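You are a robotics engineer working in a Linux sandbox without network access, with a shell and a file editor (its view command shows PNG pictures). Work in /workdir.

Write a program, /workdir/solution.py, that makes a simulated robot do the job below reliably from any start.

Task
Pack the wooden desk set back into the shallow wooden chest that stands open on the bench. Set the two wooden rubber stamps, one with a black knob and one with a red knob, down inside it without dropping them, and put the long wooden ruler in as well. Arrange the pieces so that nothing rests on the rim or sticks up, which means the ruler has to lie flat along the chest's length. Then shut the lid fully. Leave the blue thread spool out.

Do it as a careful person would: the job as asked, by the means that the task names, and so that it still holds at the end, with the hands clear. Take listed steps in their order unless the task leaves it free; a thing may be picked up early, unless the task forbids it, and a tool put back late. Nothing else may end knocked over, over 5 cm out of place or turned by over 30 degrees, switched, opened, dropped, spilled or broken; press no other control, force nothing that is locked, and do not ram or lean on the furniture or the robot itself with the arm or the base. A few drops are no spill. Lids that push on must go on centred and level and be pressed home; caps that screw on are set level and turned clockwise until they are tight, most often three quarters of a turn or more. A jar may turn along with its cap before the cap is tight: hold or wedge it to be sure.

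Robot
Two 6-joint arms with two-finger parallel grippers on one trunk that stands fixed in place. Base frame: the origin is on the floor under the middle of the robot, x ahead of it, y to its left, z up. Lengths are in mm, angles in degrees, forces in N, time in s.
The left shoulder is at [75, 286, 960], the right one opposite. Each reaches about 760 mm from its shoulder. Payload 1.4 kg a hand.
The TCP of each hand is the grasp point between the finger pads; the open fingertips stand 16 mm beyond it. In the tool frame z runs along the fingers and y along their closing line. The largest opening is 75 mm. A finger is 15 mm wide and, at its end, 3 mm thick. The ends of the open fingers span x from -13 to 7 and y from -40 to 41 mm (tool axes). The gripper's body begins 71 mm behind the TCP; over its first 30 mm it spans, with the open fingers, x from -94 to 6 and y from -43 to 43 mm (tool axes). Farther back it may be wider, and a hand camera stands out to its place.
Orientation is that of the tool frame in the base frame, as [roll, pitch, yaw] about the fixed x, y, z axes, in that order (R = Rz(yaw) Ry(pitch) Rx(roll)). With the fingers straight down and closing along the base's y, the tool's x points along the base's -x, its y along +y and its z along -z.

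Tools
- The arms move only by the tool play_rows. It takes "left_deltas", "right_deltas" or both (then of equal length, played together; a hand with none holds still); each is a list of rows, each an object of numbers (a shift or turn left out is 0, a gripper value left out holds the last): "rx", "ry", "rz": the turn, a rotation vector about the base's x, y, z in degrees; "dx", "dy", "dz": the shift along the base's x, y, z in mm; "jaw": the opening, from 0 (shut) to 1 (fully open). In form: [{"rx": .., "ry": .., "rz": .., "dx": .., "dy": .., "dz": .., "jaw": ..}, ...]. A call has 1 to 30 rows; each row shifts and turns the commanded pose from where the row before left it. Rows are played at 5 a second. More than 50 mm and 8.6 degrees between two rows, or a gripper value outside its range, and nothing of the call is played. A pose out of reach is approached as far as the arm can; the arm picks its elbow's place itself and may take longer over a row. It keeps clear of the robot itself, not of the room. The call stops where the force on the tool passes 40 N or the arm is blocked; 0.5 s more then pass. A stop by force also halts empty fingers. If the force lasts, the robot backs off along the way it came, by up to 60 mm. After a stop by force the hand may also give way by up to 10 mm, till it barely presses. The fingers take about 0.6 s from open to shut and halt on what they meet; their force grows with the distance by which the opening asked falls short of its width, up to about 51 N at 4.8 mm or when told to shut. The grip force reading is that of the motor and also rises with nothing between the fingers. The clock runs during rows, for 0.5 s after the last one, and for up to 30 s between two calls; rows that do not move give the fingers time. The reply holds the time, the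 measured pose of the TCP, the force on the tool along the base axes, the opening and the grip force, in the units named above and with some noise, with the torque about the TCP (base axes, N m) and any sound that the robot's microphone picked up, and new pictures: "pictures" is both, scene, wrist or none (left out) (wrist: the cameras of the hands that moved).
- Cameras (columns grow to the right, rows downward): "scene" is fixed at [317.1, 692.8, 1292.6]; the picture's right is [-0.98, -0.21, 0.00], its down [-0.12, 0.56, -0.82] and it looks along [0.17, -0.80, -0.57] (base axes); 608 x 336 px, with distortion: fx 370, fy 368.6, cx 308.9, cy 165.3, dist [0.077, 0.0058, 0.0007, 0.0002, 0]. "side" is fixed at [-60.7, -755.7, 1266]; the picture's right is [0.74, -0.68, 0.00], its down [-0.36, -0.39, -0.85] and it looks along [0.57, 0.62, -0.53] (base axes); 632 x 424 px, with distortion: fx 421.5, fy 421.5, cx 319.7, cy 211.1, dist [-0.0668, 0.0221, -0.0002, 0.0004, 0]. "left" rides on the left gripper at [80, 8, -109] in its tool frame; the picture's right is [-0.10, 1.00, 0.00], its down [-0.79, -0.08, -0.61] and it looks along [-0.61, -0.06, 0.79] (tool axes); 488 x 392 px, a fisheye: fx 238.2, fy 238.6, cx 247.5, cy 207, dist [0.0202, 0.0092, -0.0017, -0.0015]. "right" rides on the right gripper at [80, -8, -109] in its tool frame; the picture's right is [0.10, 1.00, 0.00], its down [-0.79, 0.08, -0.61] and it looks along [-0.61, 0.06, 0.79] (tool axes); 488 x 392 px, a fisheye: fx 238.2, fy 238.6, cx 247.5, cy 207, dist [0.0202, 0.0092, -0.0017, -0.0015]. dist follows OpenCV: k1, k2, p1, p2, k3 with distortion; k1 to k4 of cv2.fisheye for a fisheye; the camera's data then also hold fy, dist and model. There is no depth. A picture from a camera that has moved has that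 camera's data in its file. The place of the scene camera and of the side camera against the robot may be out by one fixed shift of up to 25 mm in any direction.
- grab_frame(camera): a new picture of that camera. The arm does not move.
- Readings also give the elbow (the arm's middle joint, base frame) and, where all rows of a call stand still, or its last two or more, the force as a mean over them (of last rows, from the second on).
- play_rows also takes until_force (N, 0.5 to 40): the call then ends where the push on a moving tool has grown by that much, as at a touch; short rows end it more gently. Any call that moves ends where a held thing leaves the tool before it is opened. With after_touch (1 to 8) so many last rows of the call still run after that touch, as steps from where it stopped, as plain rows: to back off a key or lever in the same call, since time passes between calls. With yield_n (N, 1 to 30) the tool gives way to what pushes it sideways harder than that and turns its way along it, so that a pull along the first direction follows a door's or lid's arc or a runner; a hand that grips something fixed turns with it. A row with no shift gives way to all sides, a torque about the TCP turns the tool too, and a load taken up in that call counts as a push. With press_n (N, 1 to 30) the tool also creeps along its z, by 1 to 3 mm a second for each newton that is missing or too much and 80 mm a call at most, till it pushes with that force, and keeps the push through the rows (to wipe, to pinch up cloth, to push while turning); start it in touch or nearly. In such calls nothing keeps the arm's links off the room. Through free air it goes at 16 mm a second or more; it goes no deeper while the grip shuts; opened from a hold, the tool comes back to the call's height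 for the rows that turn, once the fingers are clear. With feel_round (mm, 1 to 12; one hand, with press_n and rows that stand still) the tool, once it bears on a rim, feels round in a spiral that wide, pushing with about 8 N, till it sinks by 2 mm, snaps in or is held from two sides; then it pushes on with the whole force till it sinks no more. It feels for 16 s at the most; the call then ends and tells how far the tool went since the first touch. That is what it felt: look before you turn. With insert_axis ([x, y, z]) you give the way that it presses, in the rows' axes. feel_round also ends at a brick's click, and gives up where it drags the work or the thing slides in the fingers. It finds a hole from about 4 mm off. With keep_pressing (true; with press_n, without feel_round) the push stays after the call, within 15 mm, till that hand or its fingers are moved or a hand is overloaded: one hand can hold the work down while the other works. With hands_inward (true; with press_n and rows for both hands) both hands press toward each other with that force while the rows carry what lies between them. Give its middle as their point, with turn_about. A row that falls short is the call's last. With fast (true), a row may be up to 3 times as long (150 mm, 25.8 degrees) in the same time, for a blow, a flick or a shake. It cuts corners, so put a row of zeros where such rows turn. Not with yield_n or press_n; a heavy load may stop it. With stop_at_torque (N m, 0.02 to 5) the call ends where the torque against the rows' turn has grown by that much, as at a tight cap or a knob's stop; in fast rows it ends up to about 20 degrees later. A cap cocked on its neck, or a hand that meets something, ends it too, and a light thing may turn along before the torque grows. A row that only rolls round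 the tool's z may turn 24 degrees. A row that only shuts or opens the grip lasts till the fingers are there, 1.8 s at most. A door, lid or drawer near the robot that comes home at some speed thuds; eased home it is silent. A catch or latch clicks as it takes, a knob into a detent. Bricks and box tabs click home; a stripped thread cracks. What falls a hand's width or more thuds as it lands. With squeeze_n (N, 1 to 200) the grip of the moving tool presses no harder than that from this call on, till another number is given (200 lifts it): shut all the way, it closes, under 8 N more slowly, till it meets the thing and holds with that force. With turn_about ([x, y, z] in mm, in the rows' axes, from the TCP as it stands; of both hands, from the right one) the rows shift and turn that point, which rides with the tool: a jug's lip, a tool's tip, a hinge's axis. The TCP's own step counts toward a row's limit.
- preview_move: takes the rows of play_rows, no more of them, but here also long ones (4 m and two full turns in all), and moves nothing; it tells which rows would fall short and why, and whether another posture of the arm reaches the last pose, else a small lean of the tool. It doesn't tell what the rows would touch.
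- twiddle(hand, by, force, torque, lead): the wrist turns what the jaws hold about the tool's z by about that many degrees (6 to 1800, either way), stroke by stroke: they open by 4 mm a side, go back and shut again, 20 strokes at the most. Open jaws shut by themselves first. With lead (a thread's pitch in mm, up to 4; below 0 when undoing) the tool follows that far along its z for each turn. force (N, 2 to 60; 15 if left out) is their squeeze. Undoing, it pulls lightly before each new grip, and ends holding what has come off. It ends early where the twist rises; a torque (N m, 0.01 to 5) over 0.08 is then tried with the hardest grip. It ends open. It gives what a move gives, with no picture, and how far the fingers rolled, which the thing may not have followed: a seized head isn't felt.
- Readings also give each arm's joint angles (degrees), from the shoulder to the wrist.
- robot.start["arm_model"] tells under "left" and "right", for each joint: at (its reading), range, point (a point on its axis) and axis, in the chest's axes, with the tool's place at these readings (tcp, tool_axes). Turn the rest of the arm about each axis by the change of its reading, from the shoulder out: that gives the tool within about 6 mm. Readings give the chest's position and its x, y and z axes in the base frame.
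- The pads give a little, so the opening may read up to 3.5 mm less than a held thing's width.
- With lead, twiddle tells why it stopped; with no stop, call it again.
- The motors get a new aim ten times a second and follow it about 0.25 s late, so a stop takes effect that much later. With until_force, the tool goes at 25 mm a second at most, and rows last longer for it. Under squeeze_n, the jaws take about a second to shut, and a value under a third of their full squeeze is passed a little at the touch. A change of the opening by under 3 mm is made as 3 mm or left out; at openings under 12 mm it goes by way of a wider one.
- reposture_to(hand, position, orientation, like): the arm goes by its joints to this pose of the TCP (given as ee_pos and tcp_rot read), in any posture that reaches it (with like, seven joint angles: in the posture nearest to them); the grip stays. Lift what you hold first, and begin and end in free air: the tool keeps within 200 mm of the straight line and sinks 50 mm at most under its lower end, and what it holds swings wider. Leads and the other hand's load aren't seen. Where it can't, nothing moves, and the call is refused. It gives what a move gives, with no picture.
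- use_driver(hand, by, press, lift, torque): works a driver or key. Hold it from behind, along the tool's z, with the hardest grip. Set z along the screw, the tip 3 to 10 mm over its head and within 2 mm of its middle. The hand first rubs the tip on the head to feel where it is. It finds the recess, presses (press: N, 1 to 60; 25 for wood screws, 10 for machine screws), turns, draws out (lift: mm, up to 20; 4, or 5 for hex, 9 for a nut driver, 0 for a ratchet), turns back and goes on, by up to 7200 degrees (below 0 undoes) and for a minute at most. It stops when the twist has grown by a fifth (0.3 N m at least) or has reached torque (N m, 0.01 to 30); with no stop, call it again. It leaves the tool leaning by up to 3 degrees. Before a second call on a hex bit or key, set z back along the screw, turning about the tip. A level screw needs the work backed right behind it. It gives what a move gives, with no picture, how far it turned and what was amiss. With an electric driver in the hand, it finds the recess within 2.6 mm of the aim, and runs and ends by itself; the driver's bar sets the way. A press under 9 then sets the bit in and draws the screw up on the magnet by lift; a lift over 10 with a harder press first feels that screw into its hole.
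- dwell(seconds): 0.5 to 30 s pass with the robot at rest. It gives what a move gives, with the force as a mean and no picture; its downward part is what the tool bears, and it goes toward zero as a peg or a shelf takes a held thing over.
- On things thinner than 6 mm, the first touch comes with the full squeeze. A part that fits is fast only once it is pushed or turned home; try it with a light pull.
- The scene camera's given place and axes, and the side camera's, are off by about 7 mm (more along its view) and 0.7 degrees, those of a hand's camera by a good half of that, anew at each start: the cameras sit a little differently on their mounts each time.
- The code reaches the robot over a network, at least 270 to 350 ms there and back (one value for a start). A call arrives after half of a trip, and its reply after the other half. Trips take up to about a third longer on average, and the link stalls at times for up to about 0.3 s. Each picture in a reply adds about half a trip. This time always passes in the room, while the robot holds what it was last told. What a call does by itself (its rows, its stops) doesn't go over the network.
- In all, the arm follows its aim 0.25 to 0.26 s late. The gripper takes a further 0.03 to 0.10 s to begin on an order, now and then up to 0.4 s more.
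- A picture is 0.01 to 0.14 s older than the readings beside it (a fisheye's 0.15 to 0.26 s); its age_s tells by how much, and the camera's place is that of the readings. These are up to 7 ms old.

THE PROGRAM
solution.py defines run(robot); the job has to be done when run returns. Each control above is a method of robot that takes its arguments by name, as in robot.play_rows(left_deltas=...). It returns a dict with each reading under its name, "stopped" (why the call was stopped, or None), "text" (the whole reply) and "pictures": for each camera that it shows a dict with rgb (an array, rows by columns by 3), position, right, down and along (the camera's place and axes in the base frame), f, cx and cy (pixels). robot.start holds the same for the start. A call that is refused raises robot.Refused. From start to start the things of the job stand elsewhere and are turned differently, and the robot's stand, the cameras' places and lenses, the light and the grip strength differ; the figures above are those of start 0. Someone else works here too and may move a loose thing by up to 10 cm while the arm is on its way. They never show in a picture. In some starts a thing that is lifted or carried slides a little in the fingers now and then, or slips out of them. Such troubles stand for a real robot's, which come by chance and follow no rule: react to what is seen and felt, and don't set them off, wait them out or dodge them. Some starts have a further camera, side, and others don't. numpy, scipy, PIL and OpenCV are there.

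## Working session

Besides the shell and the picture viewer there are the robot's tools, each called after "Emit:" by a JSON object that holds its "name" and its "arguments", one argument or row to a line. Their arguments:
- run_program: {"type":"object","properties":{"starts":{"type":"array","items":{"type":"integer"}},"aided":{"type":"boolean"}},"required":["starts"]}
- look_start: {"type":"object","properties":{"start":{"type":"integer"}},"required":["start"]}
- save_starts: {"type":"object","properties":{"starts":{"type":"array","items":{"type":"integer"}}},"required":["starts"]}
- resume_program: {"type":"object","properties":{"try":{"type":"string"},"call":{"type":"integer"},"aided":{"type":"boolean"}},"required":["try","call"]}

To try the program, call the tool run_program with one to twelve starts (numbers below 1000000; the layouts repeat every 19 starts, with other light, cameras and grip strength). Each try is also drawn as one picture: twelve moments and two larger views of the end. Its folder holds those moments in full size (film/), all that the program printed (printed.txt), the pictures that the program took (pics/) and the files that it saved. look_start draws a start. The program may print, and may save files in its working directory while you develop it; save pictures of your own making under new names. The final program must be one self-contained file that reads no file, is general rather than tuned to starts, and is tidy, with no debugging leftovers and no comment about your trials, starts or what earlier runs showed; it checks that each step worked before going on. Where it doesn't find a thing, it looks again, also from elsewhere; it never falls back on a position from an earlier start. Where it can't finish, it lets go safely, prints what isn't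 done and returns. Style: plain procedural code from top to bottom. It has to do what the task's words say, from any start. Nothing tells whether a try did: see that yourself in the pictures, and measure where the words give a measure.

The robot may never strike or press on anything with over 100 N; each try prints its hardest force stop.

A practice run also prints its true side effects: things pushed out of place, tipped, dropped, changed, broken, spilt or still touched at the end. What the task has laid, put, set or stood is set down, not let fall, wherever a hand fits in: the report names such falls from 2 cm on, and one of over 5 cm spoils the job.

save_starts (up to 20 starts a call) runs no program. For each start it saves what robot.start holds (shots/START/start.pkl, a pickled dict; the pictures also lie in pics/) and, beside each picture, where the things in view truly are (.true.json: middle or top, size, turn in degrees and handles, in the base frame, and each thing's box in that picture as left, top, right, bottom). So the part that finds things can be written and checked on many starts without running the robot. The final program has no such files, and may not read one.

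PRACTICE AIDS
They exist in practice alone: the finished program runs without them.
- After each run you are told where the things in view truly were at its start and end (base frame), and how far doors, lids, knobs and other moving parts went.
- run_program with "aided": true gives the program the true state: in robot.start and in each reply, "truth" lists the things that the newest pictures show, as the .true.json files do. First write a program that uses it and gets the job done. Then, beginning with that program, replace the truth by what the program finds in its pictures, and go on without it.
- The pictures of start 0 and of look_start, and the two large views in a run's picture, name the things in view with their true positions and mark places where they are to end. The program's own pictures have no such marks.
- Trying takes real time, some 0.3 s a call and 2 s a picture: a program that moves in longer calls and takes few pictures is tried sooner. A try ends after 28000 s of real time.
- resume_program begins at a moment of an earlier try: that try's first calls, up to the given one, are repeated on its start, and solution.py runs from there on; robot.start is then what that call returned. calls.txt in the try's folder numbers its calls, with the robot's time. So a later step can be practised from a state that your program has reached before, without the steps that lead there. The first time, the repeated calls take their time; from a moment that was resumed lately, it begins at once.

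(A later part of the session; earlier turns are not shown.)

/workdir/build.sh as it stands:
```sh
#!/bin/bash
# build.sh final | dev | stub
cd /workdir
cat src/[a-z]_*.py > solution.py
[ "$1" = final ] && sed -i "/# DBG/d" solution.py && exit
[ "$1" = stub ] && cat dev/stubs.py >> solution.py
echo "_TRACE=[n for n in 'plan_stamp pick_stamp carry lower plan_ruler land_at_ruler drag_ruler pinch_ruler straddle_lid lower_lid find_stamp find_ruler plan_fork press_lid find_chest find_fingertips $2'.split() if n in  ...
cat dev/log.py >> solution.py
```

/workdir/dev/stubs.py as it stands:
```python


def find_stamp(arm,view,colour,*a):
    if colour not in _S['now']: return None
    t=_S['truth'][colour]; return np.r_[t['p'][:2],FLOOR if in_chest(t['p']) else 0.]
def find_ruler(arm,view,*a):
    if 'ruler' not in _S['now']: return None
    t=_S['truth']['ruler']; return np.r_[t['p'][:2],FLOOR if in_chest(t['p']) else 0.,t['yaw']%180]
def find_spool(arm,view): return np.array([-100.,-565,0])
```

Emit:
{"name": "run_program", "arguments": {
  "starts": [200,129,220,219,198,194,208,206],
  "aided": true
}}

```text
start 200: the program ran to its end; ended at 507 s after 218 calls; force stops 0; side effects: none; picture: runs/030_start200/film.png
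truly, at the start (base frame, mm): rubber stamp middle [440.0, -140.0, 492.0], turned -90.0 degrees; silverware chest top [540.0, 185.0, 468.0], turned -90.0 degrees; rubber stamp middle [440.0, -260.0, 492.0], turned -90.0 degrees; ruler middle [540.0, -240.0, 456.0], turned -90.0 degrees; silverware chest lid middle [693.0, 185.0, 681.0], turned to 92.0 degrees (shut 0.0, open 92.0)
truly, at the end (base frame, mm): rubber stamp middle [599.0, 265.0, 504.0], turned -93.0 degrees; silverware chest top [540.0, 185.0, 468.0], turned -90.0 degrees; rubber stamp middle [595.0, 116.0, 504.0], turned -120.0 degrees; ruler middle [523.0, 135.0, 468.0], turned -89.0 degrees; silverware chest lid middle [540.0, 185.0, 555.0], turned to -0.0 degrees (shut 0.0, open 92.0)
truly, parts that move: silverware chest lid turns from 0 (shut) to 92 (open) degrees: 92 at the start, -0 to 92 on the way, -0 at the end; box corner sash lock turns from 0 (shut) to 80 (open) degrees: -0 at the start, -0 to -0 on the way, -0 at the end
Done: the stamps and the ruler are in the chest, and its lid is shut.
t 507.3 calls 218 looks 38 ['[132 309.0] MOVED ruler [   0. -425.] [ -27. -418.] -92.0']

start 129: the program ran to its end; ended at 303 s after 138 calls; force stops 0; side effects: none; picture: runs/030_start129/film.png
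truly, at the start (base frame, mm): rubber stamp middle [340.0, -240.0, 492.0], turned -90.0 degrees; silverware chest top [440.0, 85.0, 468.0], turned -90.0 degrees; rubber stamp middle [340.0, -360.0, 492.0], turned -90.0 degrees; ruler middle [440.0, -340.0, 456.0], turned -90.0 degrees; silverware chest lid middle [593.0, 85.0, 681.0], turned to 92.0 degrees (shut 0.0, open 92.0)
truly, at the end (base frame, mm): rubber stamp middle [502.0, 15.0, 504.0], turned -95.0 degrees; silverware chest top [440.0, 85.0, 468.0], turned -90.0 degrees; rubber stamp middle [495.0, -71.0, 504.0], turned -94.0 degrees; ruler middle [387.0, 34.0, 468.0], turned -91.0 degrees; silverware chest lid middle [440.0, 85.0, 555.0], turned to -0.0 degrees (shut 0.0, open 92.0)
truly, parts that move: silverware chest lid turns from 0 (shut) to 92 (open) degrees: 92 at the start, -0 to 92 on the way, -0 at the end; box corner sash lock turns from 0 (shut) to 80 (open) degrees: -0 at the start, -0 to -0 on the way, -0 at the end
Done: the stamps and the ruler are in the chest, and its lid is shut.
t 303.3 calls 138 looks 24 []

start 220: the program ran to its end; ended at 606 s after 245 calls; force stops 0; side effects: none; picture: runs/030_start220/film.png
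truly, at the start (base frame, mm): rubber stamp middle [440.0, -140.0, 492.0], turned -90.0 degrees; silverware chest top [540.0, 185.0, 468.0], turned -90.0 degrees; rubber stamp middle [440.0, -260.0, 492.0], turned -90.0 degrees; ruler middle [540.0, -240.0, 456.0], turned -90.0 degrees; silverware chest lid middle [693.0, 185.0, 681.0], turned to 92.0 degrees (shut 0.0, open 92.0)
truly, at the end (base frame, mm): rubber stamp middle [600.0, 115.0, 504.0], turned -75.0 degrees; silverware chest top [540.0, 185.0, 468.0], turned -90.0 degrees; rubber stamp middle [602.0, 259.0, 504.0], turned -64.0 degrees; ruler middle [511.0, 124.0, 468.0], turned -89.0 degrees; silverware chest lid middle [540.0, 185.0, 555.0], turned to -0.0 degrees (shut 0.0, open 92.0)
truly, parts that move: silverware chest lid turns from 0 (shut) to 92 (open) degrees: 92 at the start, -0 to 92 on the way, -0 at the end; box corner sash lock turns from 0 (shut) to 80 (open) degrees: -0 at the start, -0 to -0 on the way, -0 at the end
Done: the stamps and the ruler are in the chest, and its lid is shut.
t 605.8 calls 245 looks 40 ['[111 265.1] MOVED ruler [   0. -425.] [ -29. -416.] -95.0', '[183 467.4] MOVED ruler [-31. -61.] [-29. -61.] -89.0', '[237 582.0] HEARD heard: thud']

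start 219: the program ran to its end; ended at 477 s after 209 calls; force stops 0; side effects: none; picture: runs/030_start219/film.png
truly, at the start (base frame, mm): rubber stamp middle [440.0, -140.0, 492.0], turned -90.0 degrees; silverware chest top [540.0, 185.0, 468.0], turned -90.0 degrees; rubber stamp middle [440.0, -260.0, 492.0], turned -90.0 degrees; ruler middle [540.0, -240.0, 456.0], turned -90.0 degrees; silverware chest lid middle [693.0, 185.0, 681.0], turned to 92.0 degrees (shut 0.0, open 92.0)
truly, at the end (base frame, mm): rubber stamp middle [601.0, 255.0, 504.0], turned -92.0 degrees; silverware chest top [540.0, 185.0, 468.0], turned -90.0 degrees; rubber stamp middle [596.0, 344.0, 504.0], turned -66.0 degrees; ruler middle [522.0, 136.0, 468.0], turned -89.0 degrees; silverware chest lid middle [540.0, 185.0, 555.0], turned to -0.0 degrees (shut 0.0, open 92.0)
truly, parts that move: silverware chest lid turns from 0 (shut) to 92 (open) degrees: 92 at the start, -0 to 92 on the way, -0 at the end; box corner sash lock turns from 0 (shut) to 80 (open) degrees: -0 at the start, -0 to -0 on the way, -0 at the end
Done: the stamps and the ruler are in the chest, and its lid is shut.
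t 476.4 calls 209 looks 38 ['[123 283.4] MOVED ruler [   0. -425.] [ -28. -418.] -92.0', '[201 453.6] HEARD heard: thud']

start 198: the program ran to its end; ended at 455 s after 192 calls; force stops 0; side effects: none; picture: runs/030_start198/film.png
truly, at the start (base frame, mm): rubber stamp middle [440.0, -240.0, 492.0], turned -90.0 degrees; silverware chest top [540.0, 85.0, 468.0], turned -90.0 degrees; rubber stamp middle [440.0, -360.0, 492.0], turned -90.0 degrees; ruler middle [540.0, -340.0, 456.0], turned -90.0 degrees; silverware chest lid middle [693.0, 85.0, 681.0], turned to 92.0 degrees (shut 0.0, open 92.0)
truly, at the end (base frame, mm): rubber stamp middle [595.0, -74.0, 504.0], turned -90.0 degrees; silverware chest top [540.0, 85.0, 468.0], turned -90.0 degrees; rubber stamp middle [596.0, 154.0, 504.0], turned -40.0 degrees; ruler middle [508.0, 33.0, 468.0], turned -90.0 degrees; silverware chest lid middle [540.0, 85.0, 555.0], turned to -0.0 degrees (shut 0.0, open 92.0)
truly, parts that move: silverware chest lid turns from 0 (shut) to 92 (open) degrees: 92 at the start, -0 to 92 on the way, -0 at the end; box corner sash lock turns from 0 (shut) to 80 (open) degrees: -0 at the start, -0 to -0 on the way, -0 at the end
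Done: the stamps and the ruler are in the chest, and its lid is shut.
t 454.8 calls 192 looks 33 ['[101 242.1] MOVED ruler [   0. -425.] [ -25. -418.] -91.0']

start 194: the program ran to its end; ended at 313 s after 140 calls; force stops 0; side effects: none; picture: runs/030_start194/film.png
truly, at the start (base frame, mm): rubber stamp middle [340.0, -240.0, 492.0], turned -90.0 degrees; silverware chest top [440.0, 85.0, 468.0], turned -90.0 degrees; rubber stamp middle [340.0, -360.0, 492.0], turned -90.0 degrees; ruler middle [440.0, -340.0, 456.0], turned -90.0 degrees; silverware chest lid middle [593.0, 85.0, 681.0], turned to 92.0 degrees (shut 0.0, open 92.0)
truly, at the end (base frame, mm): rubber stamp middle [497.0, 17.0, 504.0], turned -66.0 degrees; silverware chest top [440.0, 85.0, 468.0], turned -90.0 degrees; rubber stamp middle [492.0, -72.0, 504.0], turned -96.0 degrees; ruler middle [390.0, 37.0, 468.0], turned -90.0 degrees; silverware chest lid middle [440.0, 85.0, 555.0], turned to -0.0 degrees (shut 0.0, open 92.0)
truly, parts that move: silverware chest lid turns from 0 (shut) to 92 (open) degrees: 92 at the start, -0 to 92 on the way, -0 at the end; box corner sash lock turns from 0 (shut) to 80 (open) degrees: -0 at the start, -0 to -0 on the way, -0 at the end
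Done: the stamps and the ruler are in the chest, and its lid is shut.
t 312.6 calls 140 looks 24 ['[76 171.5] MOVED ruler [   1. -425.] [  13. -428.] -90.0', '[132 289.1] HEARD heard: thud']

start 208: the program ran to its end; ended at 444 s after 196 calls; force stops 0; side effects: none; picture: runs/030_start208/film.png
truly, at the start (base frame, mm): rubber stamp middle [440.0, -240.0, 492.0], turned -90.0 degrees; silverware chest top [540.0, 85.0, 468.0], turned -90.0 degrees; rubber stamp middle [440.0, -360.0, 492.0], turned -90.0 degrees; ruler middle [540.0, -340.0, 456.0], turned -90.0 degrees; silverware chest lid middle [693.0, 85.0, 681.0], turned to 92.0 degrees (shut 0.0, open 92.0)
truly, at the end (base frame, mm): rubber stamp middle [593.0, -76.0, 504.0], turned -91.0 degrees; silverware chest top [540.0, 85.0, 468.0], turned -90.0 degrees; rubber stamp middle [596.0, 153.0, 504.0], turned -41.0 degrees; ruler middle [512.0, 31.0, 468.0], turned -89.0 degrees; silverware chest lid middle [540.0, 85.0, 555.0], turned to -0.0 degrees (shut 0.0, open 92.0)
truly, parts that move: silverware chest lid turns from 0 (shut) to 92 (open) degrees: 92 at the start, -0 to 92 on the way, -0 at the end; box corner sash lock turns from 0 (shut) to 80 (open) degrees: -0 at the start, -0 to -0 on the way, -0 at the end
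Done: the stamps and the ruler are in the chest, and its lid is shut.
t 444.2 calls 196 looks 32 ['[109 250.1] MOVED ruler [   0. -425.] [ -30. -418.] -91.0', '[188 420.7] HEARD heard: thud']

start 206: the program ran to its end; ended at 318 s after 141 calls; force stops 0; side effects: none; picture: runs/030_start206/film.png
truly, at the start (base frame, mm): rubber stamp middle [340.0, -240.0, 492.0], turned -90.0 degrees; silverware chest top [440.0, 85.0, 468.0], turned -90.0 degrees; rubber stamp middle [340.0, -360.0, 492.0], turned -90.0 degrees; ruler middle [440.0, -340.0, 456.0], turned -90.0 degrees; silverware chest lid middle [593.0, 85.0, 681.0], turned to 92.0 degrees (shut 0.0, open 92.0)
truly, at the end (base frame, mm): rubber stamp middle [503.0, 17.0, 504.0], turned -96.0 degrees; silverware chest top [440.0, 85.0, 468.0], turned -90.0 degrees; rubber stamp middle [493.0, -72.0, 504.0], turned -95.0 degrees; ruler middle [388.0, 40.0, 468.0], turned -91.0 degrees; silverware chest lid middle [440.0, 85.0, 555.0], turned to -0.0 degrees (shut 0.0, open 92.0)
truly, parts that move: silverware chest lid turns from 0 (shut) to 92 (open) degrees: 92 at the start, -0 to 92 on the way, -0 at the end; box corner sash lock turns from 0 (shut) to 80 (open) degrees: -0 at the start, -0 to -0 on the way, -0 at the end
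Done: the stamps and the ruler are in the chest, and its lid is shut.
t 317.7 calls 141 looks 24 ['[76 177.9] MOVED ruler [  -2. -425.] [  11. -426.] -91.0', '[133 294.4] HEARD heard: thud']
```

```bash
cd /workdir && ./build.sh final && wc -l solution.py && grep -n -i "dbg\|debug\|truth" solution.py; python3 -c "import ast;ast.parse(open('solution.py').read());print('ok')"; awk 'length>120' solution.py | wc -l; ls
```

```text
1306 solution.py
ok
2
DATA.pkl
FREE.pkl
LIN.pkl
LOW.pkl
RC.pkl
REPLAY.pkl
RR.pkl
V.pkl
V2.pkl
__pycache__
base.py
build.sh
dev
dump.py
e1.py
e10.py
e2.py
e3.py
e4.py
e5.py
e6.py
e7.py
e8.py
e9.py
ed.py
fitb.py
fitg.py
fitk.py
kin.py
lib.py
mkexp.py
mont.py
o1.txt
o2.txt
ov.py
pics
runs
search.py
search2.py
shots
show.sh
sol_dev016.py
solution.py
src
src_old_014
src_old_016
src_old_019
src_old_023
src_old_028
src_old_2107
start0
t1.py
t10.py
t11.py
t12.py
t13.py
t14.py
t15.py
t16.py
t17.py
t18.py
t19.py
t2.py
t20.py
t21.py
t22.py
t23.py
t24.py
t25.py
t26.py
t27.py
t28.py
t29.py
t3.py
t30.py
t31.py
t32.py
t33.py
t4.py
t40.py
t41.py
t42.py
t43.py
t44.py
t45.py
t46.py
t47.py
t48.py
t49.py
t5.py
t50.py
t51.py
t52.py
t53.py
t54.py
t55.py
t56.py
t57.py
t58.py
t59.py
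t6.py
t60.py
t61.py
t62.py
t63.py
t64.py
t65.py
t66.py
t67.py
t68.py
t69.py
t7.py
t70.py
t71.py
t72.py
t73.py
t74.py
t75.py
t76.py
t77.py
t78.py
t79.py
t8.py
t80.py
t81.py
t82.py
t83.py
t84.py
t85.py
t86.py
t87.py
t88.py
t89.py
t9.py
t90.py
trk.py
trk2.py
v
vis.py
x1.py
x2.py
x3.py
```

```bash
cd /workdir && sed -n 1,420p solution.py
```

```text
"""Pack two rubber stamps and a ruler into the open chest, then shut its lid.

Places are given in the chest's frame: the origin lies on the bench under the
middle of the chest, x points to the hinge, y along the chest's length, z up.
The arms' readings are some degrees off, so every picture of a hand camera is
matched to the chest's edges and corrects a model of that arm.
"""
import itertools

import cv2
import numpy as np
from scipy.spatial.transform import Rotation

X, Y, Z = np.eye(3)

# The chest: half its outer depth and length, and the heights of rim and floor.
HALF_X, HALF_Y, WALL, RIM, FLOOR = 134.3, 235.6, 12.4, 87.0, 13.5
HINGE = np.array([137.0, 0.0, 89.0])
LID_MIDDLE, LID_HALF = np.array([-136.8, 0.0, 10.9]), np.array([135.5, 237.0, 10.0])
LID_OPEN = 92.0

# The arm's links, an easy stretch from shoulder to wrist, and how far beyond that the arm can go.
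UPPER_ARM, FOREARM, WRIST_LINK, STRETCH, OVERSTRETCH = 264.0, 252.3, 74.0, 503.0, 12.0
WRIST_IN_TOOL = np.array([-43.9, 0.0, -166.5])
FULL_GAP, TIP = 75.0, 16.0

# A motor's housing stands out from the wrist, away from the shoulder, however the tool is rolled.
MOTOR_OFFSET, MOTOR_RADIUS = 60.0, 38.0

# The front edge of the plate that carries the arms, in the robot's base frame.
TABLE_EDGE, TABLE_HEIGHT = 140.0, 880.0

# The model of an arm's errors: six joint offsets, the chest's place, and the
# shift and turn of the camera on its mount. These are their spreads, how they
# drift over a move of 300 mm, and the spread of one view's camera pose.
ERROR_SPREAD = np.array([4, .5, .5, 3, 3, 3, 40, 40, 40, 3.5, 3.5, 3.5, .4, .4, .4])
DRIFT = np.array([.3] * 6 + [0] * 9)
VIEW_SPREAD = np.array([1.2, 1.2, 1.2, .2, .2, .2])

# Widths in pixels of the searches for the chest's edges, and the shares of edges that make a match.
SEARCHES = ((8, 5, 3, 2, 1.5, 1), (4, 3, 2, 1.5, 1), (2, 1.5, 1))
FAIR_MATCH, GOOD_MATCH, SURE_MATCH = 0.5, 0.62, 0.7

# A stamp, the ruler, the spool, and the height at which a hand and its load clear them and the rim.
KNOB_HEIGHT, KNOB_RADIUS, STAMP_HEIGHT = 60.0, 13.7, 75.0
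KNOB_SHAPE = ((20, 8.0), (38, 6.5), (59.5, 14.0), (71.5, 11.0), (74.5, 5.0))
RULER_LENGTH, RULER_WIDTH, SPOOL_HEIGHT, SPOOL_RADIUS = 312.0, 34.0, 44.0, 17.0
CLEAR_HEIGHT = 175.0
COLOURS = ("black", "red")

# How far from a camera the things can be told apart, and from how low it sees a ruler and the ruler's ends.
SIGHT, LOWEST_VIEW, LOWEST_END_VIEW = 420.0, 75.0, 150.0

# Where the hands look.
CHEST_LOOKOUTS = (("right", 12, -100), ("left", 12, 60), ("left", -60, -40), ("right", -70, -130), ("left", -70, 130))
BENCH_LOOKOUTS = (("right", -60, -400), ("right", 20, -500), ("right", 20, -330), ("right", -130, -450),
                  ("left", -20, 380))

# Openings for taking a stamp and the ruler.
STAMP_GAP, RULER_GAP = 56.0, 60.0

# How far beyond the ruler's middle the fingertips come down to draw it, and where they meet its far edge.
HOOK_LANDING, HOOK_TOUCH = 32.0, 22.0

# The stamps end along the hinge side, the ruler along the front with room at its end.
# On a relay spot one hand leaves a stamp for the other.
STAMP_SPOTS = ((55, -160), (55, -70), (55, 70), (55, 160))
RELAY_SPOTS = ((-60, -160), (-60, -135), (-45, -110), (-45, -70))
END_ROOM = 12.0

# Leans of the fingers on a knob, and holds on the ruler as distance from its middle and lean.
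STAMP_LEANS = (20, 28, 35, 42)
RULER_HOLDS = ((40, 5), (60, 10), (80, 15), (100, 20), (100, 25), (100, 30))

# Beside the chest: half the seat's depth, the backrest, the end of the free bench, and where the ruler is drawn to.
BENCH_HALF, BACKREST, WORK_END, DRAG_Y = 165.0, 200.0, -675.0, -402.0

# At some angles of the lid, how deep its edge lies between the fingers; and with how much play.
BITES, SLACK = ((5, 22.0), (15, 31.0), (54, 31.0), (92, 24.0)), 13.0


# ------------------------------------------------------------------ geometry

def turn(vector):
    return Rotation.from_rotvec(vector, degrees=True).as_matrix()


def turn_vector(matrix):
    return Rotation.from_matrix(matrix).as_rotvec(degrees=True)


def unit(vectors):
    return vectors / (np.linalg.norm(vectors, axis=-1, keepdims=True) + 1e-12)


def pointing(yaw, lean, roll=0.0):
    """Tool axes for fingers that lean out of the vertical toward the heading yaw."""
    return turn(yaw * Z) @ turn(roll * X) @ turn(-lean * Y) @ np.diag([-1.0, 1.0, -1.0])


def chest_boxes():
    """Four walls, the floor and the open lid, each as (middle, half size, axes)."""
    level = np.eye(3)
    boxes = []
    for s in (-1, 1):
        boxes.append(([s * (HALF_X - WALL / 2), 0, RIM / 2], [WALL / 2, HALF_Y, RIM / 2], level))
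        boxes.append(([0, s * (HALF_Y - WALL / 2), RIM / 2], [HALF_X, WALL / 2, RIM / 2], level))
    boxes.append(([0, 0, FLOOR / 2], [HALF_X, HALF_Y, FLOOR / 2], level))
    boxes.append((HINGE + turn(LID_OPEN * Y) @ LID_MIDDLE, LID_HALF, turn(LID_OPEN * Y)))
    return boxes


def first_hit(origin, rays, boxes):
    """How far each ray runs till it meets a box, and which box that is (-1: none)."""
    nearest, which = np.full(len(rays), 1e6), np.full(len(rays), -1)
    for i, (middle, half, axes) in enumerate(boxes):
        start, way = (origin - middle) @ axes, rays @ axes + 1e-12
        low, high = (-np.array(half) - start) / way, (half - start) / way
        enter, leave = np.minimum(low, high).max(1), np.maximum(low, high).min(1)
        hit = (enter <= leave) & (enter > 0) & (enter < nearest)
        nearest[hit], which[hit] = enter[hit], i
    return nearest, which


# ------------------------------------------------------------------ arm model

def posture(arm, pos, rot):
    """Joint axes as (point, axis), stretch, and wrist pitch and roll for a pose as read."""
    wrist = pos + rot @ WRIST_IN_TOOL
    out = unit((wrist - arm["base"]) * [1, 1, 0])
    across = np.cross(Z, out)
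    last_link = unit(rot[:, 2] - across * (across @ rot[:, 2]))
    shoulder, joint4 = arm["base"] + 20 * out, wrist - WRIST_LINK * last_link
    stretch = np.linalg.norm(joint4 - shoulder)
    cosine = (UPPER_ARM ** 2 + stretch ** 2 - FOREARM ** 2) / (2 * UPPER_ARM * stretch)
    bend = np.degrees(np.arccos(np.clip(cosine, -1, 1)))
    elbow = shoulder + UPPER_ARM * turn(-bend * across) @ unit(joint4 - shoulder)
    fore, axis5 = unit(joint4 - elbow), np.cross(across, last_link)
    pitch = np.degrees(np.arctan2(np.cross(fore, last_link) @ across, fore @ last_link)) - 13.7
    roll = np.degrees(np.arctan2(np.cross(axis5, rot[:, 0]) @ rot[:, 2], axis5 @ rot[:, 0]))
    axes = [(arm["base"], Z), (shoulder, across), (elbow, across), (joint4, across),
            (wrist, axis5), (wrist, rot[:, 2])]
    return axes, stretch, pitch, roll


def true_pose(arm, pos, rot, errors):
    """The pose in the chest's frame for a pose as read."""
    for (point, axis), offset in zip(posture(arm, pos, rot)[0][::-1], errors[5::-1]):
        joint = turn(offset * axis)
        pos, rot = point + joint @ (pos - point), joint @ rot
    return pos + errors[6:9], rot


def read_pose(arm, pos, rot):
    """The pose as read that truly brings the tool to this pose in the chest's frame."""
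    heading = turn(-arm["errors"][0] * Z)
    aim_pos = arm["base"] + heading @ (pos - arm["errors"][6:9] - arm["base"])
    aim_rot = heading @ rot
    for _ in range(4):
        got_pos, got_rot = true_pose(arm, aim_pos, aim_rot, arm["errors"])
        aim_pos, aim_rot = aim_pos + heading @ (pos - got_pos), aim_rot @ got_rot.T @ rot
    return aim_pos, aim_rot


def strain(arm, pos, rot):
    """How far a pose lies beyond what the arm does with ease; below 0 it is reachable."""
    axes, stretch, pitch, roll = posture(arm, *read_pose(arm, pos, rot))
    forearm = np.linspace(axes[2][0], axes[3][0], 12)
    to_table = np.hypot((forearm[:, 0] - TABLE_EDGE).clip(0), (np.abs(forearm[:, 2] - TABLE_HEIGHT) - 20).clip(0))
    return max(stretch - STRETCH, 2.4 * (abs(pitch) - 83), 2.4 * (abs(roll) - 113),
               70 - to_table.min(), 95 - to_table[-1])


def tool_pose(arm):
    return true_pose(arm, arm["pos"], arm["rot"], arm["errors"])


def mounted(arm, errors):
    """The camera's place and axes in the tool frame."""
    return arm["mount"][0] + errors[9:12], turn(errors[12:15]) @ arm["mount"][1]


def camera_pose(arm, errors):
    pos, rot = true_pose(arm, arm["pos"], arm["rot"], errors)
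    place, axes = mounted(arm, errors)
    return pos + rot @ place, rot @ axes


def take_readings(arm, reply):
    side = arm["side"]
    arm["pos"] = np.array(reply[side + "_ee_pos"], float)
    arm["rot"] = Rotation.from_euler("xyz", reply[side + "_tcp_rot"], degrees=True).as_matrix()
    arm["gap"] = reply[side + "_finger_gap"]


def new_arm(robot, side):
    start = robot.start
    base = np.array(start["arm_model"][side]["point"][0]) * [1, 1, 0] + start["chest position"]
    arm = {"robot": robot, "side": side, "base": base, "tips_found": False,
           "errors": np.zeros(15), "doubt": np.diag(ERROR_SPREAD ** 2)}
    take_readings(arm, start)
    arm["last_look"] = tool_pose(arm)
    picture = start["pictures"][side]
    axes = np.array([picture["right"], picture["down"], picture["along"]]).T
    arm["mount"] = ((picture["position"] - arm["pos"]) @ arm["rot"],
                    turn(turn_vector(arm["rot"].T @ axes)))
    return arm


# ------------------------------------------------------------------ pictures

def project(picture, camera, points):
    """Pixels of points in a fisheye picture."""
    local = (points - camera[0]) @ camera[1]
    off_axis = np.hypot(local[..., 0], local[..., 1]) + 1e-9
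    angle = np.arctan2(off_axis, local[..., 2])
    scale = angle * np.polyval([*picture["dist"][::-1], 1], angle ** 2) / off_axis
    return (local[..., :2] * scale[..., None] * [picture["f"], picture["fy"]]
            + [picture["cx"], picture["cy"]])


def pixel_rays(picture, camera, pixels):
    flat = (pixels - [picture["cx"], picture["cy"]]) / [picture["f"], picture["fy"]]
    angle = radius = np.linalg.norm(flat, axis=-1, keepdims=True)
    for _ in range(5):
        angle = radius / np.polyval([*picture["dist"][::-1], 1], angle ** 2)
    return np.concatenate([np.sin(angle) * unit(flat), np.cos(angle)], -1) @ camera[1].T


def sample(image, pixels):
    """Values of an image at a two-dimensional array of pixels; 0 outside it."""
    return cv2.remap(image, pixels.astype(np.float32), None, cv2.INTER_LINEAR)


def hand_outline(gap):
    """Corner points of the two fingers and of the gripper's body, in the tool frame."""
    sections = ((TIP, -3, 4, 2.5), (0, -13, 6, 4.5), (-15, -22, 7, 10), (-45, -50, 7, 23), (-71, -80, 7, 27))
    fingers = [[(x, s * y, z) for z, back, front, thick in sections for x in (back, front)
                for y in (gap / 2, gap / 2 + thick)] for s in (-1, 1)]
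    body = list(itertools.product((-94, 8), (-43, 43), (-66, -130)))
    return [np.array(part, float) for part in (*fingers, body)]


def free_pixels(arm, picture):
    """1 where the picture shows the room, 0 on the hand itself and outside the lens."""
    free = np.zeros(picture["rgb"].shape[:2], np.uint8)
    cv2.circle(free, (round(picture["cx"]), round(picture["cy"])), 258, 1, -1)
    for part in hand_outline(arm["gap"]):
        pixels = project(picture, mounted(arm, arm["errors"]), part)
        cv2.fillConvexPoly(free, cv2.convexHull(pixels.astype(np.int32)), 0)
    return cv2.erode(free, np.ones((9, 9), np.uint8), borderValue=0).astype(np.float32)


def edge_points():
    """Points along the edges of chest and lid, with the edges' directions."""
    outer = ([0, 0, RIM / 2], [HALF_X, HALF_Y, RIM / 2], np.eye(3))
    hollow = ([0, 0, (RIM + FLOOR) / 2], [HALF_X - WALL, HALF_Y - WALL, (RIM - FLOOR) / 2], np.eye(3))
    points, ways = [], []
    for middle, half, axes in (outer, hollow, chest_boxes()[-1]):
        for k, s, t in itertools.product(range(3), (-1, 1), (-1, 1)):
            for along in np.linspace(-1, 1, int(half[k] / 4) + 2)[1:-1]:
                points.append(middle + axes @ (np.roll([along, s, t], k) * half))
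                ways.append(axes[:, k])
    points, ways = np.array(points), np.array(ways)
    off_hinge = np.linalg.norm((points - HINGE) * [1, 0, 1], axis=1) > 20
    return points[off_hinge], ways[off_hinge]


OUTSIDE, WOOD, VELVET, RIM_TOP = range(4)


def visible_edges(view, camera):
    """Edge points in sight: points, pixels, normals and the surfaces on both sides."""
    points, ways = edge_points()
    boxes = chest_boxes()
    pixels = project(view, camera, points)
    normals = unit(project(view, camera, points + ways) - pixels)[:, ::-1] * [1, -1]
    sides = []
    for s in (-0.7, 0.7):
        rays = pixel_rays(view, camera, pixels + s * normals)
        far, box = first_hit(camera[0], rays, boxes)
        on_top = first_hit(camera[0] + 0.05 * Z, rays, boxes)[0] > far + 0.045
        sides.append(np.select([box < 0, box == 4, on_top], [OUTSIDE, VELVET, RIM_TOP], WOOD))
    hidden_by = (np.linalg.norm(points - camera[0], axis=1)
                 - first_hit(camera[0], unit(points - camera[0]), boxes)[0])
    keep = (hidden_by < 1.5) & (sides[0] != sides[1]) & (sample(view["free"], pixels[None])[0] > 0.5)
    normals *= np.sign(sides[1] - sides[0])[:, None]
    return points[keep], pixels[keep], normals[keep], np.minimum(*sides)[keep], np.maximum(*sides)[keep]


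def colour_steps(view, pixels, normals, first, second, reach):
    """Places and strengths of the steps in colour that each edge point could belong to."""
    offsets = np.arange(-reach, reach + 0.1, 0.5)
    line = pixels[:, None] + offsets[:, None] * normals[:, None]
    along = normals[:, None, ::-1] * [1, -1]
    colour = sum(sample(view["colour"], line + k * along) for k in range(-2, 3)) / 5
    before, after = (colour[:, :-4] + colour[:, 1:-3]) / 2, (colour[:, 3:-1] + colour[:, 4:]) / 2
    change = (after - before) / ((before + after).mean(2, keepdims=True) / 2 + 15)
    size = np.linalg.norm(change, axis=2)
    red, green, blue = np.log((after + 8) / (before + 8)).transpose(2, 0, 1)
    first, second = first[:, None], second[:, None]
    step = np.select(
        [(first == OUTSIDE) & (second == RIM_TOP), first == OUTSIDE, second == VELVET],
        [size * np.where(red > green, 1, 0.5), size * np.clip((red - green) / 0.05, 0, 1),
         size * np.clip((blue - red) / 0.05, 0, 1)],
        np.maximum(change.sum(2) / np.sqrt(3), 0))
    step *= sample(view["free"], line[:, 2:-2]) > 0.5
    a, b, c = step[:, :-2], step[:, 1:-1], step[:, 2:]
    peak = (b >= a) & (b > c)
    places = offsets[3:-3] + peak * 0.25 * (a - c) / np.minimum(a - 2 * b + c, -1e-9)
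    return places, peak * b ** 2 / (b ** 2 + 0.15 ** 2)


def nudged(camera, change):
    return camera[0] + change[:3], turn(change[3:]) @ camera[1]


def match_chest(view, camera, doubt, widths, guess):
    """Moves a camera pose of the given doubt, beginning with a guessed shift, till the chest's edges fit the picture.

    Returns the change, the information that the picture holds, and the share of edges found.
    """
    change, prior = np.r_[guess, 0, 0, 0], np.linalg.inv(doubt)
    for width in widths:
        points, pixels, normals, first, second = visible_edges(view, nudged(camera, change))
        if len(points) < 30:
            return change, np.zeros((6, 6)), 0.0
        places, strengths = colour_steps(view, pixels, normals, first, second, int(3 * width) + 5)
        slopes = np.stack([((project(view, nudged(camera, change + 0.01 * e), points) - pixels)
                            * normals).sum(1) / 0.01 for e in np.eye(6)], 1)
        begin = change
        for spread in width * np.array([1, 1, .85, .7, .7, .6, .6]):
            misses = places - (slopes @ (change - begin))[:, None]
            pulls = strengths * np.exp(-0.5 * (misses / spread) ** 2)
            total = pulls.sum(1) + 1e-9
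            found = total / (total + 0.15)
            weighted = slopes.T * found / (8 * spread ** 2)
            information = weighted @ slopes
            change = change + np.linalg.solve(
                information + prior, weighted @ ((pulls * misses).sum(1) / total) - prior @ change)
    return change, information, found.mean()


def calibrated(arm, view, widths, guess=(0.0, 0.0, 0.0)):
    """The arm with its error model corrected by this view, and how well the chest matched."""
    camera = camera_pose(arm, arm["errors"])
    slopes = []
    for e in np.eye(15):
        place, axes = camera_pose(arm, arm["errors"] + 0.01 * e)
        slopes.append(np.r_[place - camera[0], turn_vector(axes @ camera[1].T)] / 0.01)
    slopes = np.array(slopes).T
    link = arm["doubt"] @ slopes.T
    doubt = slopes @ link + np.diag(VIEW_SPREAD ** 2)
    change, information, quality = match_chest(view, camera, doubt, widths, guess)
    errors = arm["errors"] + link @ np.linalg.solve(doubt, change)
    shrink = link @ information @ np.linalg.solve(np.eye(6) + doubt @ information, link.T)
    better = {**arm, "errors": errors, "doubt": arm["doubt"] - (shrink + shrink.T) / 2}
    return better, quality


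def likeliest(results):
    return max(results, key=lambda result: result[1])


def best_match(arm, view):
    """The best of several calibrations. Some begin a wall's thickness aside, as its two edges look much alike."""
    asides = [s * 1.2 * WALL * way for way in np.eye(3) for s in (-1, 1)]
    best = likeliest(calibrated(arm, view, widths) for widths in SEARCHES)
    if best[1] < SURE_MATCH:
        other = likeliest(calibrated(arm, view, SEARCHES[1], aside) for aside in asides)
        best = other if other[1] > best[1] + 0.03 else best
    if best[1] < FAIR_MATCH:
        loose = {**arm, "doubt": arm["doubt"] + 0.05 * np.diag(ERROR_SPREAD ** 2)}
        other = likeliest(calibrated(loose, view, SEARCHES[1], aside) for aside in asides)
        best = other if other[1] > SURE_MATCH else best
    return best


def new_view(arm, picture):
    return {**picture, "colour": picture["rgb"].astype(np.float32), "free": free_pixels(arm, picture), "quality": 0.0}


def hand_grey(arm, view):
    """The colour of the grey gripper, as a measure of the camera's colour cast."""
    body = np.array([[(6, y, z) for y in range(-30, 31, 4) for z in range(-70, -100, -4)]], float)
    grey = np.median(sample(view["colour"], project(view, mounted(arm, arm["errors"]), body))[0], 0)
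    return grey / grey.mean()


def colour_logs(arm, view, blur):
    """Logarithms of red, green and blue, freed of the camera's colour cast."""
    colour = cv2.GaussianBlur(view["colour"], (0, 0), blur) / hand_grey(arm, view)
    return np.log(colour + 4).astype(np.float32).transpose(2, 0, 1)


def on_level(camera, rays, height):
    return camera[0] + rays * ((height - camera[0][2]) / np.minimum(rays[..., 2:], -0.05))


def find_chest(arm, view):
    """Starts the arm's model anew from the chest's purple lining, if the edges then match better."""
    red, green, blue = colour_logs(arm, view, 2)
    purple = ((red - green > 0.12) & (blue - green > -0.03) & (view["free"] > 0)).astype(np.uint8)
    count, labels, stats, _ = cv2.connectedComponentsWithStats(
        cv2.morphologyEx(purple, cv2.MORPH_OPEN, np.ones((5, 5))))
    if count < 2 or stats[1:, 4].max() < 1500:
        return
    rows, columns = 3 * np.array(np.nonzero(view["free"][::3, ::3]))
    seen = labels[rows, columns] == 1 + stats[1:, 4].argmax()
    pixels = np.c_[columns, rows]

    guess = {**arm, "errors": np.r_[np.zeros(9), arm["errors"][9:]], "doubt": arm["doubt"].copy()}
    guess["doubt"][:9], guess["doubt"][:, :9] = 0, 0
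    guess["doubt"][:9, :9] = np.diag(ERROR_SPREAD[:9] ** 2)
    camera = camera_pose(guess, guess["errors"])
    guess["errors"][6:9] = -camera[0] - 600 * pixel_rays(view, camera, pixels[seen].mean(0))
    for _ in range(8):
        camera = camera_pose(guess, guess["errors"])
        rays = pixel_rays(view, camera, pixels)
        expected = first_hit(camera[0], rays, chest_boxes())[1] == 4
```

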